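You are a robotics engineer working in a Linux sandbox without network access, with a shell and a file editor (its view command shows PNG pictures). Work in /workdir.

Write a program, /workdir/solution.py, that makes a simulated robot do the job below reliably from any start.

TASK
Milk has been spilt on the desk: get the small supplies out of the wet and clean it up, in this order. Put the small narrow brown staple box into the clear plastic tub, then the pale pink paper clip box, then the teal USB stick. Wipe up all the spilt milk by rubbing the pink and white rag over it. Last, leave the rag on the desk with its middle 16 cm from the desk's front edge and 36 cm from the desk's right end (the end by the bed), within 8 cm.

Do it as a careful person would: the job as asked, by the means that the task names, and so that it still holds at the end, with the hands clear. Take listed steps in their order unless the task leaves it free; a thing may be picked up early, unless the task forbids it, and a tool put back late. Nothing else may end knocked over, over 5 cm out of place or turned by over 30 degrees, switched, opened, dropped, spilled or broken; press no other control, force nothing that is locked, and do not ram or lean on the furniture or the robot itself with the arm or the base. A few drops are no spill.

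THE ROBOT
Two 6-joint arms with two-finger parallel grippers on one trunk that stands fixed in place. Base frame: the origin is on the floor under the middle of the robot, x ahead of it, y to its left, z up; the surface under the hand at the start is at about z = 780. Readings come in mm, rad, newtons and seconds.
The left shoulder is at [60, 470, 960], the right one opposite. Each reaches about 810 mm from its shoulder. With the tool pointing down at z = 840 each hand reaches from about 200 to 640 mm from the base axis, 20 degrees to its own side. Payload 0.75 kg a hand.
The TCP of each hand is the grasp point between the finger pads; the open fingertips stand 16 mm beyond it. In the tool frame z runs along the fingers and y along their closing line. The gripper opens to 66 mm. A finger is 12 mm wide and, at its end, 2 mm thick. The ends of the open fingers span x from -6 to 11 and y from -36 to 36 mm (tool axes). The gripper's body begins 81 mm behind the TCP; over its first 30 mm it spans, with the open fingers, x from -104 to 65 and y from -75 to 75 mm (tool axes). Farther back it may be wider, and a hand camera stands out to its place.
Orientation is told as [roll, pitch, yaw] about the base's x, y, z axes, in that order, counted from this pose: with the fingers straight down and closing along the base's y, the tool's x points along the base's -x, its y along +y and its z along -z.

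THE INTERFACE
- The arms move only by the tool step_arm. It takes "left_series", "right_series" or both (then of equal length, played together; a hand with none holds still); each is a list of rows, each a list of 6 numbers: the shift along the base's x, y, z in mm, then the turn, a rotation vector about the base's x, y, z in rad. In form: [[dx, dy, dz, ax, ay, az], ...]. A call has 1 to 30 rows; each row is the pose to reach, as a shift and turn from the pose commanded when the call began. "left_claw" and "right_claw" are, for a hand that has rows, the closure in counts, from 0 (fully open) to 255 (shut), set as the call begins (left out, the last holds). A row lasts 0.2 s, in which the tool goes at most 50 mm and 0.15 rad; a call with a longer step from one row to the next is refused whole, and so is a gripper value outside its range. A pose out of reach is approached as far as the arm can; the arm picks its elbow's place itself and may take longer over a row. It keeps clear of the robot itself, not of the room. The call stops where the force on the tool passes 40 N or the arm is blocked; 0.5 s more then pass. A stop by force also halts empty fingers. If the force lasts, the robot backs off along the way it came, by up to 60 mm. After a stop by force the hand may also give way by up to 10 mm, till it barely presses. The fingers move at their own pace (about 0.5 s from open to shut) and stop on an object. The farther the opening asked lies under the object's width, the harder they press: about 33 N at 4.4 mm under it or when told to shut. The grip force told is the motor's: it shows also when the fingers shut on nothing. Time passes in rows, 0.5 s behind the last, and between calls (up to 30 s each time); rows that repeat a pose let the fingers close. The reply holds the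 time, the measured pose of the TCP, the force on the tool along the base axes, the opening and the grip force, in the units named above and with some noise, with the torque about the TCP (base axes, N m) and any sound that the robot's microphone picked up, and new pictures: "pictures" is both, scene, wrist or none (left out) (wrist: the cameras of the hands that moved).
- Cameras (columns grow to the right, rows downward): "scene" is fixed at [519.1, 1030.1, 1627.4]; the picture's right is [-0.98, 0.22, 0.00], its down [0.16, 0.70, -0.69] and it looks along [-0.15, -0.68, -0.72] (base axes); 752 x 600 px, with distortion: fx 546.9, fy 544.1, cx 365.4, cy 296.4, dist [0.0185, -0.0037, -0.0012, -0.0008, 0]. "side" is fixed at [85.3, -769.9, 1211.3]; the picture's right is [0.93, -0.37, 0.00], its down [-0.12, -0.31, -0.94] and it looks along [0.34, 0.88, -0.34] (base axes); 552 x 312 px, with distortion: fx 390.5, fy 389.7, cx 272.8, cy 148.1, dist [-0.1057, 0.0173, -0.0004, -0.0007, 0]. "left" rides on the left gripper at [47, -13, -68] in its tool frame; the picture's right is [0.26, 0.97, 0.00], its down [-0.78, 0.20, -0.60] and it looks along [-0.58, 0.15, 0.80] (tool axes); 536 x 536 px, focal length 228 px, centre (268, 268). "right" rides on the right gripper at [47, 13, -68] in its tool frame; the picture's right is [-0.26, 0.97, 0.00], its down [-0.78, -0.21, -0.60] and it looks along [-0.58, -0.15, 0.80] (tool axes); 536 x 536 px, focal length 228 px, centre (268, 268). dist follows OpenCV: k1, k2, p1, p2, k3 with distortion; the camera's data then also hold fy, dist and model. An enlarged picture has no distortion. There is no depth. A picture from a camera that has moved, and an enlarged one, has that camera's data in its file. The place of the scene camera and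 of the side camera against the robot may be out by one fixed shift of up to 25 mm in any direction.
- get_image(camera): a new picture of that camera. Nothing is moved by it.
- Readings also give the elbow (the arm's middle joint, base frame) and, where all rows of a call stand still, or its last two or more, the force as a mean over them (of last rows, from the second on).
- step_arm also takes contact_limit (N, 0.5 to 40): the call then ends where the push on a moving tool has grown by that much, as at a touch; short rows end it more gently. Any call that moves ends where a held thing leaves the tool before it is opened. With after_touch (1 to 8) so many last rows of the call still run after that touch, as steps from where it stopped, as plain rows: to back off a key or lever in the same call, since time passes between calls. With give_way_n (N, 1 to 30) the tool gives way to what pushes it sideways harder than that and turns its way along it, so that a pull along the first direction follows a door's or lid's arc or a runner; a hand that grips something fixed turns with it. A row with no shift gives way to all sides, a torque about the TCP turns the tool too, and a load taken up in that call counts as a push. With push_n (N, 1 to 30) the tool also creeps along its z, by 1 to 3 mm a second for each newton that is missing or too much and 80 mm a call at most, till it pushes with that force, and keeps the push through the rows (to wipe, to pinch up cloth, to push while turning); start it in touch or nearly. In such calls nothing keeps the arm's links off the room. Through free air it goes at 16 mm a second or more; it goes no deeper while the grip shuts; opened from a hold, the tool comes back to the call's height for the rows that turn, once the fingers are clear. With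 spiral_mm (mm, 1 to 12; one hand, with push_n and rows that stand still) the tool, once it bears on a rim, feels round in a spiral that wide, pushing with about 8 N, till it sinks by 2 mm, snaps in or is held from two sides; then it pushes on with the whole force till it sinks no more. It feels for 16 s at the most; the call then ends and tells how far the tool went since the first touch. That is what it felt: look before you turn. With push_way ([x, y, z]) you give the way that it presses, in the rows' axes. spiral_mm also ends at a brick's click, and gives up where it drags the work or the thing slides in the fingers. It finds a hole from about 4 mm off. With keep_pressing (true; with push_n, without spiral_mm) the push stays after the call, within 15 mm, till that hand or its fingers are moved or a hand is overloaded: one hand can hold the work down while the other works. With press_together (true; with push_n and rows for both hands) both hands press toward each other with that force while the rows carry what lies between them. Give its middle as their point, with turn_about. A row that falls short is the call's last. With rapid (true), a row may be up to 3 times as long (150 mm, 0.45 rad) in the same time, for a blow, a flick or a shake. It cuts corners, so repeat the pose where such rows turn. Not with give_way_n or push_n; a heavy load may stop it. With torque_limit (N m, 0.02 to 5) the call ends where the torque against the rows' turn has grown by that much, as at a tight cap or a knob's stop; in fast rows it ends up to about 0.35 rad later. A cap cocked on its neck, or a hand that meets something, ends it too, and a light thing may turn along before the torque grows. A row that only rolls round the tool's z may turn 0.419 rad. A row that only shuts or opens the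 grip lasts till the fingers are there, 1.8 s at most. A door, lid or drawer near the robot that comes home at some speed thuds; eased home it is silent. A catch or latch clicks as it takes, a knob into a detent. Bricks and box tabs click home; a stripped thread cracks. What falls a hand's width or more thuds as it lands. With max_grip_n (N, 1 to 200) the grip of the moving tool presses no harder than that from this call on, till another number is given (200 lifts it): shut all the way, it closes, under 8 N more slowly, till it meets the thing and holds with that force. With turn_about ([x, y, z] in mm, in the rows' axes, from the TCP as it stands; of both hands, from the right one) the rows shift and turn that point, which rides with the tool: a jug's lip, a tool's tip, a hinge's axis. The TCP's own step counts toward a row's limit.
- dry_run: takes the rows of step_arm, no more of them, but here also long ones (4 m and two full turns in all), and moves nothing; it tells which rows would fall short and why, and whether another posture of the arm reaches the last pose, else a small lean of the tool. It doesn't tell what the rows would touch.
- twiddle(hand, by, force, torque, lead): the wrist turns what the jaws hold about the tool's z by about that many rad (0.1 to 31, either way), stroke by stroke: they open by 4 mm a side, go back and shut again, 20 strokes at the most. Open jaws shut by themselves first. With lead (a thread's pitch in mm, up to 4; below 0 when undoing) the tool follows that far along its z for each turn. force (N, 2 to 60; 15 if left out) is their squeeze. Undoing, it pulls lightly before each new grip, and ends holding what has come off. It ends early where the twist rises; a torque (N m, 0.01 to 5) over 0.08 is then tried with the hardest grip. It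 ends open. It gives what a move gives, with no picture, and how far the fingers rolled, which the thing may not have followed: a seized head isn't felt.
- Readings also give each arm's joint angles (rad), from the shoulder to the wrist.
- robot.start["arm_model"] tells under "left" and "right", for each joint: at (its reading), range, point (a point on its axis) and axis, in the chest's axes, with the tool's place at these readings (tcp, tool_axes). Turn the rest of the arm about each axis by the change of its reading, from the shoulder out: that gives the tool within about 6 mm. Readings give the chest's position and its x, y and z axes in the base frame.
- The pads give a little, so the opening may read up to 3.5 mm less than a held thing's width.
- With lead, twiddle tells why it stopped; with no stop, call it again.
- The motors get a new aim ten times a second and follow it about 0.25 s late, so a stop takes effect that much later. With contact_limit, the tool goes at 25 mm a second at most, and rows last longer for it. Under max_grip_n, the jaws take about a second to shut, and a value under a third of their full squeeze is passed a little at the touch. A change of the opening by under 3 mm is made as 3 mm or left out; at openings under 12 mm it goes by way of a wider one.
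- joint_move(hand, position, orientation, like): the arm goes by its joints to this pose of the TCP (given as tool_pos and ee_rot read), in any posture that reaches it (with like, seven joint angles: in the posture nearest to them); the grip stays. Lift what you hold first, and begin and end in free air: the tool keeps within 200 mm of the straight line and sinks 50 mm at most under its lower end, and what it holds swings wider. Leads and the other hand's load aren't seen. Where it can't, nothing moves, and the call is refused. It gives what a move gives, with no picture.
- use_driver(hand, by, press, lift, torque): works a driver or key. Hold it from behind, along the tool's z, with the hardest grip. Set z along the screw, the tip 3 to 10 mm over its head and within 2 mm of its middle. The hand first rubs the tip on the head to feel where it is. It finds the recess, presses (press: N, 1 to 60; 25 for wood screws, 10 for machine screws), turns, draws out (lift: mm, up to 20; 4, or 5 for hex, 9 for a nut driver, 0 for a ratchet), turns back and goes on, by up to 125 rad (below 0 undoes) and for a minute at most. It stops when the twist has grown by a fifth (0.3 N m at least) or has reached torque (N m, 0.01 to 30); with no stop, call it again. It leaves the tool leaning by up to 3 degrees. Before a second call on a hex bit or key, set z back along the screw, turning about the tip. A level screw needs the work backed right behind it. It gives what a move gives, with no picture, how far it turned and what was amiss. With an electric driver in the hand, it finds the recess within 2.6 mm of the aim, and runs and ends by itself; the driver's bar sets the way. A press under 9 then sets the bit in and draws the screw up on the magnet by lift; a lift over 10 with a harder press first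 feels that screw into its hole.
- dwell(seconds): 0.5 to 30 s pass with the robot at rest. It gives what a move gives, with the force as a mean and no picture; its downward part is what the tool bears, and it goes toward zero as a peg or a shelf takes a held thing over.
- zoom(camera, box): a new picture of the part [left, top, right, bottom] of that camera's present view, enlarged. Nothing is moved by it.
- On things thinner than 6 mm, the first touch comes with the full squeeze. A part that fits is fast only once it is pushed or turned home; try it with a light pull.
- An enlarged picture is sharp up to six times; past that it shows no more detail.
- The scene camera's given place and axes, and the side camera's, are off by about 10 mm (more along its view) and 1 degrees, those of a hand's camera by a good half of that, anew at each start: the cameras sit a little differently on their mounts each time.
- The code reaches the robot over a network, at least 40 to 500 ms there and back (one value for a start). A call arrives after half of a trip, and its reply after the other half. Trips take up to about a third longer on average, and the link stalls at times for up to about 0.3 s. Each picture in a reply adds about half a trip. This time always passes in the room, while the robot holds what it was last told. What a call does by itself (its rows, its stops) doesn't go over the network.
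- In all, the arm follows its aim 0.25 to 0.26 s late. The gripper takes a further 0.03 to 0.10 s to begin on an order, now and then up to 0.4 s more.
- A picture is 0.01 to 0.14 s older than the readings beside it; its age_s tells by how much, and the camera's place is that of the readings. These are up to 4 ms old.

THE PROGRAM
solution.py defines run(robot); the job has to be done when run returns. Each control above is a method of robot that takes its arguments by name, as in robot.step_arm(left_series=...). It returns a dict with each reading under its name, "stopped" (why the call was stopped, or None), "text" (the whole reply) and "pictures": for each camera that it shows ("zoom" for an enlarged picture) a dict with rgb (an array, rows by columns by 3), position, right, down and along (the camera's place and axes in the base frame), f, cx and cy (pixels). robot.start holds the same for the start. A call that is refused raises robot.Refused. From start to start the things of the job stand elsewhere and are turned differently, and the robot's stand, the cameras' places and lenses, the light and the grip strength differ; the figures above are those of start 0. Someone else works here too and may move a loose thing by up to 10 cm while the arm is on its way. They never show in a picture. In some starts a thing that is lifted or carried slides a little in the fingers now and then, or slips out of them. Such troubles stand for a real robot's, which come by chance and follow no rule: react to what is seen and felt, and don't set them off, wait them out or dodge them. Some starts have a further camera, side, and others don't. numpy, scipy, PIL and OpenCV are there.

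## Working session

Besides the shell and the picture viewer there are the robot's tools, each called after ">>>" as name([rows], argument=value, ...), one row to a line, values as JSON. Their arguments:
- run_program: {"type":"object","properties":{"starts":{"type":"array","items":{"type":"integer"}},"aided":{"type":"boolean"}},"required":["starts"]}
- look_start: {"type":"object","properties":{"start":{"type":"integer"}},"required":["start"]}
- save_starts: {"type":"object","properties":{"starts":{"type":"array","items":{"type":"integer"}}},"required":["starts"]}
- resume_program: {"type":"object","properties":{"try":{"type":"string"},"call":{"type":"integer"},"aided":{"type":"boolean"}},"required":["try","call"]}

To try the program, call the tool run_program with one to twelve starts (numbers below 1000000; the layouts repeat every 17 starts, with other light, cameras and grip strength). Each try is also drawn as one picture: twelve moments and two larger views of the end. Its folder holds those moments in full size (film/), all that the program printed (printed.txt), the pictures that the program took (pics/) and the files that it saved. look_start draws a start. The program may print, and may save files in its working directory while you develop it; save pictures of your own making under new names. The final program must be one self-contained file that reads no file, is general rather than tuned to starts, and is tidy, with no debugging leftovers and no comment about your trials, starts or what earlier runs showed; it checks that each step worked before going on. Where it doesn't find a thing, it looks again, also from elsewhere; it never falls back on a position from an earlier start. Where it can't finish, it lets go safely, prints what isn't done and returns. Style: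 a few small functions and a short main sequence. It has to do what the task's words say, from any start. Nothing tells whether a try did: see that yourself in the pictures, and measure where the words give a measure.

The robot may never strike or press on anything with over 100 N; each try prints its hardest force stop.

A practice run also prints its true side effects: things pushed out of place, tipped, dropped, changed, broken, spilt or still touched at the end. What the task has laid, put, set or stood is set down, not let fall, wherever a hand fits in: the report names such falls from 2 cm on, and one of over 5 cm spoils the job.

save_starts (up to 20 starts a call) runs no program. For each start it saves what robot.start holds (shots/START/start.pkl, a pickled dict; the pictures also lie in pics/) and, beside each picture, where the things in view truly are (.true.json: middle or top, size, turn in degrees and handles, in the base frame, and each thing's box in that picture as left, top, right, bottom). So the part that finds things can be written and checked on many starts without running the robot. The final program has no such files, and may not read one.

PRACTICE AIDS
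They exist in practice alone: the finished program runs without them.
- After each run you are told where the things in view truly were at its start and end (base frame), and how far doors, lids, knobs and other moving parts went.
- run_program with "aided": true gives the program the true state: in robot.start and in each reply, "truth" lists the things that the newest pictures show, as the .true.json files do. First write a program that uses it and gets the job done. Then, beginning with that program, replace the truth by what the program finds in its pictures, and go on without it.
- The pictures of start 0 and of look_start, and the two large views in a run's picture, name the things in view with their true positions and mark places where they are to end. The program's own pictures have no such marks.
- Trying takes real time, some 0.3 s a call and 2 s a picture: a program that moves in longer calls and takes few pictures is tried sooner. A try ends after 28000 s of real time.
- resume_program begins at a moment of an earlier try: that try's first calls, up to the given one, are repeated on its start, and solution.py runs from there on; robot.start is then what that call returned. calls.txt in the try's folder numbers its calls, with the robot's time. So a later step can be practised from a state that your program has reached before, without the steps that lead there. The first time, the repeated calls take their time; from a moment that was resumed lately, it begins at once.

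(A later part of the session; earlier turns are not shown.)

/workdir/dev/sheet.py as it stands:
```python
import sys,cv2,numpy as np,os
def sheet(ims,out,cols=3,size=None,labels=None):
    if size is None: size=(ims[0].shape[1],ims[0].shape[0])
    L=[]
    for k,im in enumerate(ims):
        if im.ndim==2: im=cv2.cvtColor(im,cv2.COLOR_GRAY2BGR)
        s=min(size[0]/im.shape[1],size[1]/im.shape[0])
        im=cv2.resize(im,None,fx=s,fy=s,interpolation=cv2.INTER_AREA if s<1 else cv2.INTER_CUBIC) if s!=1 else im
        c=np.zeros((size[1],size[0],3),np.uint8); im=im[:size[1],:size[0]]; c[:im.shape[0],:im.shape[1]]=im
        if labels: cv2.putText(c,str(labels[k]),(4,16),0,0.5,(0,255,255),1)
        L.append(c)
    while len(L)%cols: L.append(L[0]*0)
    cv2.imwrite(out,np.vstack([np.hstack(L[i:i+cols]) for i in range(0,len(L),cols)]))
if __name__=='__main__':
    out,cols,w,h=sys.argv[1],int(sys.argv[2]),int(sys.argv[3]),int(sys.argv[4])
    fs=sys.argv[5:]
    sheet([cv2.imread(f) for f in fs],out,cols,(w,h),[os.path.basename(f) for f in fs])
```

```bash
cd /workdir && sed -n 318,605p solution.py
```

```text
    return x * np.cos(yaw) + y * np.sin(yaw), y * np.cos(yaw) - x * np.sin(yaw)


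def weighed(plan, weights):
    return cv2.filter2D(plan, -1, np.float32(weights), borderType=cv2.BORDER_REPLICATE)


def outline_score(views, thing, size, area, cell):
    """Rates a rectangle by how it stands out from the band around it, in the thing's colour."""
    plan, margin = evidence(views, thing.colour, size[2], area, cell), 10 if thing is TUB else 5
    if thing is not TUB:                # a solid box shows its colour down to the desk
        plan = (plan + np.minimum(plan, evidence(views, thing.colour, 0, area, cell))) / 2

    def score(along, across):
        beyond = np.array([along, -along, across, -across]) - np.repeat(size[:2], 2)[:, None, None] / 2
        out = beyond.max(axis=0)
        inside = ramp(out, cell, -cell) * ramp(out + 3 * margin, -cell, cell)
        band = ramp(out, -cell, cell) * ramp(out - margin, cell, -cell)
        sides = [weighed(plan, side / side.sum()) for side in band * ramp(beyond, -cell, cell)]
        return weighed(plan, inside / inside.sum()) - (np.mean(sides, axis=0) + np.max(sides, axis=0)) / 2

    return score


def rim_score(views, thing, size, area, cell):
    """Rates a rectangle by its outline, and by the thin light line of the tub's rim along it."""
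    outline = outline_score(views, thing, size, area, cell)
    sheen = evidence(views, lambda tones: ramp(tones.sheen, 0, 0.08), size[2], area, cell, 0)

    def score(along, across):
        corner = np.array([abs(along) - size[0] / 2 + 15, abs(across) - size[1] / 2 + 15])
        off = abs(np.linalg.norm(np.maximum(corner, 0), axis=0) - 14)
        line, beside = ramp(off, 2.5, 0.5), ramp(abs(off - 5), 2.5, 0.5)
        return outline(along, across) + weighed(sheen, line / line.sum() - beside / beside.sum()) / 2

    return score


def print_score(views, thing, size, area, cell):
    """Rates a rectangle by how well it shows the staple box's print on the box's colour."""
    plan = evidence(views, thing.colour, size[2], area, cell)
    ink = blur(evidence(views, print_on_tan, size[2], area, cell, 0), 0.6)
    label = np.zeros((300, 600), np.float32)
    for text, scale, baseline in PRINT[size[1]]:
        width = cv2.getTextSize(text, cv2.FONT_HERSHEY_SIMPLEX, scale, 1)[0][0]
        cv2.putText(label, text, (300 - width // 2, 150 + baseline), cv2.FONT_HERSHEY_SIMPLEX, scale, 1, 9)
    label = blur(label, 9)

    def score(along, across):
        face = ramp(np.maximum(abs(along) - size[0] / 2 + 4, abs(across) - size[1] / 2 + 1.5), 0.5, -0.5)
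        face /= face.sum()
        letters = sample(label, np.dstack([300 + 8 * along, 150 - 8 * across]))
        letters -= np.sum(face * letters)
        spread = np.sqrt((weighed(ink ** 2, face) - weighed(ink, face) ** 2 + 0.001) * np.sum(face * letters ** 2))
        return ramp(weighed(ink, face * letters) / spread, 0.5, 1) * ramp(weighed(plan, face), 0.2, 0.8)

    return score


def best_spot(views, thing, size, area):
    """The place and turn, within the area, at which the thing's top of this size fits best."""
    rating = {STAPLES: print_score, TUB: rim_score}.get(thing, outline_score)
    cell, turns = (1.0, 360) if thing is STAPLES else (1.5, 180)
    score = rating(views, thing, size, area, cell)

    def best(yaws):
        return max((*cv2.minMaxLoc(score(*patch_axes(size, np.radians(yaw), cell)))[1::2], yaw) for yaw in yaws)

    rough = best(range(0, turns, 9))[2]
    fit, (col, row), yaw = best(range(rough - 6, rough + 7))
    return Spot(np.array([row, col]) * cell + area[::2], np.radians(yaw), size, fit)


def blobs(mask):
    """The mask's connected parts, without specks and threads."""
    count, labels = cv2.connectedComponents(np.uint8(grown(grown(grown(mask, -3), 8), -5)))
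    return [labels == k for k in range(1, count)]


def patch_spot(patch, area, score):
    places = np.argwhere(patch) + area[::2] if patch.any() else np.array([area[::2]])
    return Spot(places.mean(axis=0), 0.0, np.ptp(places, axis=0), min(score, 1))


def rag_spot(views, area):
    """The pink and white patch that holds the most pink."""
    pinks = grown(evidence(views, pink, 10, area) > 0.5, -1)
    patches = blobs((evidence(views, RAG.colour, 10, area) > 0.5) & grown(pinks, 60))
    patch = max(patches, key=lambda blob: pinks[blob].sum(), default=pinks)
    return patch_spot(patch, area, min(pinks[patch].sum() / 200, patch.sum() / 6000))


def milk_spot(views, area):
    """The largest smooth white patch that the desk cloth surrounds."""
    clothed = evidence(views, cloth, 0, area)
    patches = [blob for blob in blobs(evidence(views, MILK.colour, 0, area) > 0.5)
               if clothed[grown(blob, 20) & ~grown(blob, 12)].mean() > 0.72]
    patch = max(patches, key=np.sum, default=np.zeros(clothed.shape, bool))
    return patch_spot(patch, area, patch.sum() / 2000)


def locate(thing, views, area):
    if not thing.sizes:
        return rag_spot(views, area) if thing is RAG else milk_spot(views, area)
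    return max((best_spot(views, thing, size, area) for size in thing.sizes), key=lambda spot: spot.score)


def desk_corner(views):
    """x of the desk's front edge and y of its right end: where all views begin to show the cloth's colours."""
    def rise(profile):
        return np.convolve(profile, np.r_[[1] * 25, [-1] * 25], "valid").argmax() + 25

    top = evidence(views, cloth, 0, AREA) ** 4
    front = rise(top[:200, 250:650].mean(axis=1))
    return np.array([AREA[0] + front, AREA[2] + rise(top[front + 20:front + 220, :300].mean(axis=0))])


# ---------------------------------------------------------------- the arms

REACH = 582.0                           # greatest distance of the wrist from the shoulder that is used
WRIST = 200.0                           # from the wrist to the TCP
CARRY = DESK + 120                      # TCP height at which the hand and its load clear the tub
TOUCH = DESK + 16                       # TCP height with the fingertips on the desk
HELD_UP = 14.0                          # upward force, in newtons, that is more than the joints' friction
PRESS = {"push_n": 5, "push_way": [0, 0, -1]}


class Slipped(Exception):
    """What the hand held has left it."""


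class Aim(namedtuple("Aim", "x y z yaw lean")):
    """A tool pose: the fingers lean forward along yaw, and close across it."""

    def pose(self):
        return pose_of(Rotation.from_euler("yz", [-self.lean, self.yaw]).as_matrix() @ DOWN, self[:3])

    def backed(self, z):
        """The aim drawn back along the fingers to this height."""
        back = (z - self.z) * np.tan(self.lean)
        return self._replace(x=self.x - back * np.cos(self.yaw), y=self.y - back * np.sin(self.yaw), z=z)


def nearest_turn(yaw, wanted):
    """Of the two directions along a line, the one nearest to the wanted one."""
    return wanted + (yaw - wanted + np.pi / 2) % np.pi - np.pi / 2


class Hand:
    """An arm with its camera. Its pose is the one that is read, corrected by what the camera last saw."""

    def __init__(self, robot, side):
        self.robot, self.side, self.reply = robot, side, robot.start
        self.shoulder = np.add(robot.start["chest position"], robot.start["arm_model"][side]["point"][1])
        self.error = np.zeros(6)
        self.aim = Aim(*self.pose[:3, 3], 0.0, 0.0)
        self.given_mount = self.mount = np.linalg.inv(self.pose) @ camera_pose(robot.start["pictures"][side])
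        self.beige = None
        self.held = 0.0                 # width of what the fingers hold

    @property
    def pose(self):
        axes = Rotation.from_euler("xyz", self.reply[self.side + "_ee_rot"]).as_matrix() @ DOWN
        return moved(pose_of(axes, self.reply[self.side + "_tool_pos"]), self.error)

    @property
    def width(self):
        return self.reply[self.side + "_width"]

    def bearing(self, place):
        return np.arctan2(place[1] - self.shoulder[1], place[0] - self.shoulder[0])

    def wrist(self, aim):
        """Where the wrist is for this aim, from the shoulder."""
        return (aim.pose() @ (0, 0, -WRIST, 1))[:3] - self.shoulder

    def reaches(self, aim):
        return np.linalg.norm(self.wrist(aim)) <= REACH

    def drawn_in(self, aim):
        """The aim, brought toward the shoulder as far as the arm's reach needs."""
        wrist = self.wrist(aim)
        x, y = aim[:2] - wrist[:2] * max(0, 1 - np.sqrt(REACH ** 2 - wrist[2] ** 2) / np.linalg.norm(wrist[:2]))
        return aim._replace(x=x, y=y)

    def least_lean(self, x, y, z, yaw, leans=range(0, 41, 5)):
        """The most upright aim that the arm reaches, and can come down to; None if there is none."""
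        aims = (Aim(x, y, z, yaw, np.radians(lean)) for lean in leans)
        return next((aim for aim in aims if self.reaches(aim) and self.reaches(aim.backed(CARRY))), None)

    def play(self, rows, claw=None, **options):
        if claw is not None:
            options[self.side + "_claw"] = int(np.clip(255 * (1 - claw / OPEN), 0, 255))
        self.reply = self.robot.step_arm(**{self.side + "_series": np.asarray(rows, float).tolist()}, **options)
        if self.held and (self.width < self.held / 3 or "left the tool" in (self.reply["stopped"] or "")):
            self.held = 0.0
            raise Slipped

    def go(self, aim, within=4.0, pace=40.0):
        """Moves straight to the aim, and makes up for what the soft joints leave undone unless it is held up."""
        if abs(aim.yaw - self.aim.yaw) > 2.5:
            self.go(Aim(*np.mean([aim, self.aim], axis=0)), 30)
        self.aim = aim
        for _ in range(4):
            step = step_between(self.pose, aim.pose())
            shift, turn = np.linalg.norm(step[:3]), np.linalg.norm(step[3:])
            if shift < within and turn < within / 100:
                break
            self.play(np.linspace(0, step, min(int(max(shift / pace, turn / 0.14)), 29) + 2)[1:])
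            if self.reply["stopped"] or self.reply[self.side + "_force"][2] > HELD_UP:
                break

    def rise(self, z=CARRY):
        if self.pose[2, 3] < z - 10:
            self.go(self.drawn_in(self.aim._replace(z=z)), 10)

    def travel(self, aim, within=8.0):
        """Moves to the aim over whatever stands on the desk."""
        self.rise()
        self.go(self.drawn_in(aim._replace(z=max(aim.z, CARRY))), within)
        self.go(aim, within)

    def slide(self, place):
        """Slides to the place, pushing lightly on the desk."""
        step = np.r_[place - self.pose[:2, 3], 0, 0, 0, 0]
        self.aim = self.aim._replace(x=place[0], y=place[1])
        self.play(np.linspace(0, step, int(np.linalg.norm(step) / 22) + 2)[1:], **PRESS)

    def sink(self):
        """Creeps down till the tool bears lightly on something."""
        for _ in range(10):
            z = self.pose[2, 3]
            self.play(np.zeros((12, 6)), **PRESS)
            if z - self.pose[2, 3] < 12:
                break

    def touch(self):
        """Feels down for the surface, then takes the push off it."""
        self.sink()
        self.play([[0, 0, 10, 0, 0, 0]])

    def open(self, width=OPEN):
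        self.held = 0.0
        self.play(np.zeros((2, 6)), width)

    def shut(self, force, least, **options):
        """Closes the fingers. True if they hold something of at least this width."""
        self.play(np.zeros((4, 6)), 0, max_grip_n=force, **options)
        self.held = self.width if self.width > least else 0.0
        return self.held > 0

    def picture(self):
        return self.robot.get_image(camera=self.side)["pictures"][self.side]

    def read_with(self, picture):
        """The tool's pose as it was read when the picture was taken."""
        return camera_pose(picture) @ np.linalg.inv(self.given_mount)

    def view(self, picture):
        view = View(picture, moved(self.read_with(picture), self.error) @ self.mount)
        view.free &= ~hidden_by_hand(picture, self.mount, self.width)
        return view

    def look(self, ground):
        """A view registered on the desk's map, which also tells where the hand truly is."""
        picture = self.picture()
        view = self.view(picture)
        if register([view], [ground], 40):
            self.error = step_between(self.read_with(picture), view.pose @ np.linalg.inv(self.mount))
        view.tones = tones_of(view, self.beige)
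        return view

    def vantage(self, place, distance, yaw=None):
        """An aim from which the camera sees the place from this distance, clear of the fingers."""
        yaw = self.bearing(place) if yaw is None else nearest_turn(yaw, self.bearing(place))
        for lean in np.radians(range(0, 46, 5)):
            offset = Aim(0, 0, 0, yaw, lean).pose()[:3, :3] @ (self.mount[:3, 3] + (0, 0, distance))
            aim = Aim(*(np.r_[place, DESK] - offset), yaw, lean)
            if self.reaches(aim):
                break
        return self.drawn_in(aim)


# ---------------------------------------------------------------- what is known of the desk

LOOKOUTS = {"left": ((300, 130, 1070), (440, 170, 1050), (430, 370, 1070), (300, 380, 1070)),
            "right": ((300, -130, 1070), (440, -130, 1050), (500, -330, 1050), (300, -350, 1070))}
SURE = 0.42                             # least score at which a thing counts as seen
```

View /workdir/view/a.png

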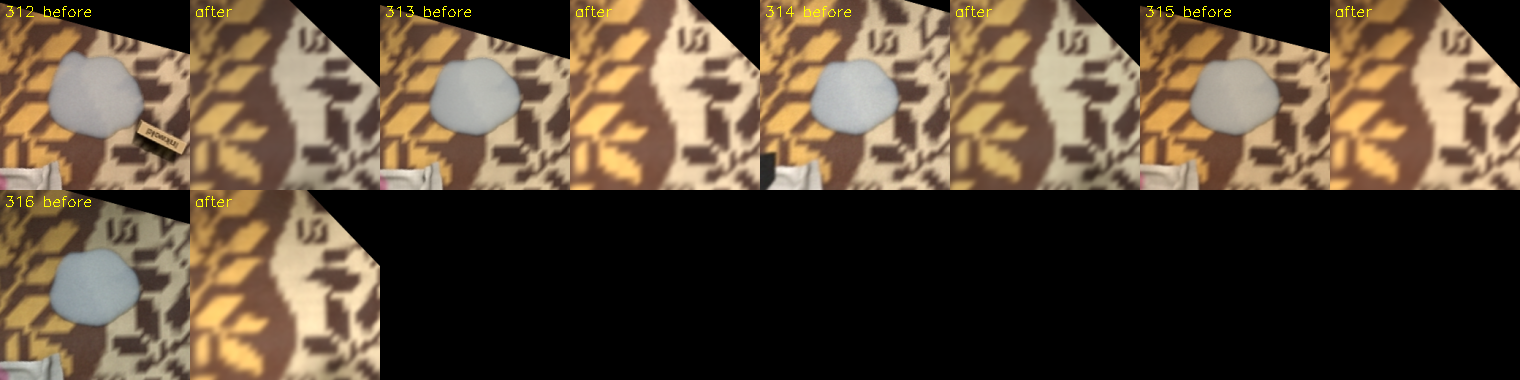

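```bash
cd /workdir && cat > dev/tally.py <<'E'
import numpy as np,glob,os
# start: tub0(x,y), tub1(x,y,yaw), staple, clip, usb, rag0, rag1   (from the runs' reports)
D={306:((365,274),(366,277,-55),(329,254),(358,281),(400,299),(569,-317),(388,-69)),
307:((351,370),(350,374,-5),(338,332),(341,370),(354,415),(569,-267),(380,-25)),
308:((310,304),(307,308,-172),(310,264),(303,300),(308,349),(569,-267),(388,-23)),
309:((309,257),(303,260,90),(251,261),(289,260),(333,250),(569,-267),(379,-22)),
310:((387,366),(382,364,100),(336,359),(375,363),(420,360),(619,-267),(418,-25)),
311:((382,189),(365,194,-100),(402,189),(371,194),(322,196),(569,-267),(391,-20)),
312:((418,359),(416,364,5),(420,323),(413,358),(417,407),(569,-267),(389,-27)),
313:((359,324),(349,330,49),(371,300),(345,318),(319,362),(569,-217),(392,22)),
314:((360,196),(346,203,-106),(386,193),(354,202),(302,205),(619,-317),(418,-79)),
315:((349,266),(351,275,165),(336,236),(349,270),(371,314),(569,-267),(385,-24)),
316:((273,205),(272,211,0),(269,168),(268,203),(270,253),(569,-317),(388,-74))}
for s,(t0,t1,a,b,c,r0,r1) in D.items():
    y=np.radians(t1[2]); R=np.array([[np.cos(y),np.sin(y)],[-np.sin(y),np.cos(y)]])
    print(s,'tub moved %.0f'%np.hypot(t0[0]-t1[0],t0[1]-t1[1]),'in tub axes',[tuple(int(v) for v in np.round(R@(np.array(p)-t1[:2]))) for p in (a,b,c)],'rag off %.0f'%np.linalg.norm(np.add(r0,(-189,247))-r1))
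for d in sorted(glob.glob('runs/02[012]_*')):
    P=sorted(os.path.basename(f)[:-4] for f in glob.glob(d+'/pics/*.png'))
    print(d[5:],''.join(p.split('_')[1][0].upper() for p in P if not p.startswith('000'))[8:])
E
python3 dev/tally.py; sed -n 1,40p runs/022_start316/calls.txt | cut -c1-200
```

```text
306 tub moved 3 in tub axes [(-2, -44), (-8, -4), (1, 40)] rag off 8
307 tub moved 4 in tub axes [(-8, -43), (-9, -5), (0, 41)] rag off 5
308 tub moved 5 in tub axes [(3, 44), (5, 7), (-7, -40)] rag off 9
309 tub moved 7 in tub axes [(1, 52), (0, 14), (-10, -30)] rag off 2
310 tub moved 5 in tub axes [(3, 46), (0, 7), (-11, -37)] rag off 13
311 tub moved 18 in tub axes [(-2, 37), (-1, 6), (5, -43)] rag off 11
312 tub moved 5 in tub axes [(0, -41), (-4, -6), (5, 43)] rag off 11
313 tub moved 12 in tub axes [(-8, -36), (-12, -5), (4, 44)] rag off 14
314 tub moved 16 in tub axes [(-1, 41), (-1, 8), (10, -43)] rag off 15
315 tub moved 9 in tub axes [(4, 42), (1, 5), (-9, -43)] rag off 6
316 tub moved 6 in tub axes [(-3, -43), (-4, -8), (-2, 42)] rag off 9
020_start300 RRRLLLLLLLLLLLLLLLLRRRLLLR
020_start301 RRRRRRRLLLLLLLLLLLLLLLLLRRRLLLR
020_start302 RRRLLLLLLLLLLLLLLLLRRRLLLR
020_start303 LLLLLLLLLLLLLLLLLLLRRRLLLL
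020_start304 LLLLLLLLLLLLLLLRRRLLLL
020_start305 RRRLLLLLLLLLLLLLLLLRRRLLLR
021_start306 LLRLLLLLLLLLLLLLLLRRRLLLR
021_start307 RRRLLLLLLLLLLLLLLLLRRRLLLR
021_start308 LLLLLLLLLLLLLLLRRRLLLR
021_start309 LLLLLLLLLLLLLLLRRRLLLR
021_start310 RRRLLLLLLLLLLLLLLLLLLLLRRRLLLR
021_start311 RRRLLLLLLLLLLLLLLLLLRRRLLLR
022_start312 RRRRRRRRLLLLLLLLLLLLLLLLRRRLLLR
022_start313 LLLLLLLLLLLLLLLRRRLLLL
022_start314 RRRLLLLLLLLLLLLLLLLLRRRLLLR
022_start315 LLLLLLLLLLLLLLLRRRLLLR
022_start316 RRRLLLLLLLLLLLLLLLLLLLLLLRRRLLLR
1 1.2 s step_arm
2 1.4 s get_image
3 3.0 s step_arm
4 3.1 s get_image
5 4.9 s step_arm
6 5.0 s get_image
7 6.6 s step_arm
8 6.8 s get_image
9 8.2 s step_arm
10 8.4 s get_image
11 10.0 s step_arm
12 10.1 s get_image
13 12.1 s step_arm
14 12.3 s get_image
15 14.3 s step_arm
16 14.5 s get_image
17 36.2 s step_arm
18 37.1 s step_arm
19 37.3 s get_image
20 39.5 s step_arm
21 39.6 s get_image
22 41.6 s step_arm
23 41.8 s get_image
24 44.1 s step_arm
25 45.4 s step_arm
26 48.0 s step_arm
27 49.7 s step_arm
28 50.6 s step_arm
29 52.4 s step_arm
30 53.3 s step_arm
31 54.4 s step_arm
32 57.5 s step_arm
33 60.5 s step_arm
34 63.6 s step_arm
35 64.5 s step_arm
36 65.6 s step_arm
37 66.8 s step_arm
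38 67.8 s step_arm
39 69.2 s step_arm
40 72.2 s step_arm
```

```bash
cd /workdir && cat > dev/extra.py <<'E'
import sys,glob,os
sys.path.insert(0,'/workdir/dev')
from replay import *
def go(items,out):
    ims=[];lab=[]
    for run,lo,hi in items:
        d=glob.glob(f'/workdir/runs/02*_start{run}')[0]
        F=[f for f in sorted(glob.glob(d+'/pics/*.png')) if not os.path.basename(f).startswith('000')][8:][lo:hi]
        for f in F:
            ims.append(cv2.imread(f)[60:420,90:450]); lab.append(f'{run} '+os.path.basename(f)[:5])
        while len(ims)%8: ims.append(np.zeros((10,10,3),np.uint8)); lab.append('')
    sheet(ims,out,8,(200,200),lab)
go([(301,0,8),(312,0,8),(303,0,8),(306,0,8)],'/workdir/view/x1.png')
go([(310,0,24),(316,0,25)],'/workdir/view/x2.png')
E
python3 dev/extra.py
```

```text
(no output)
```

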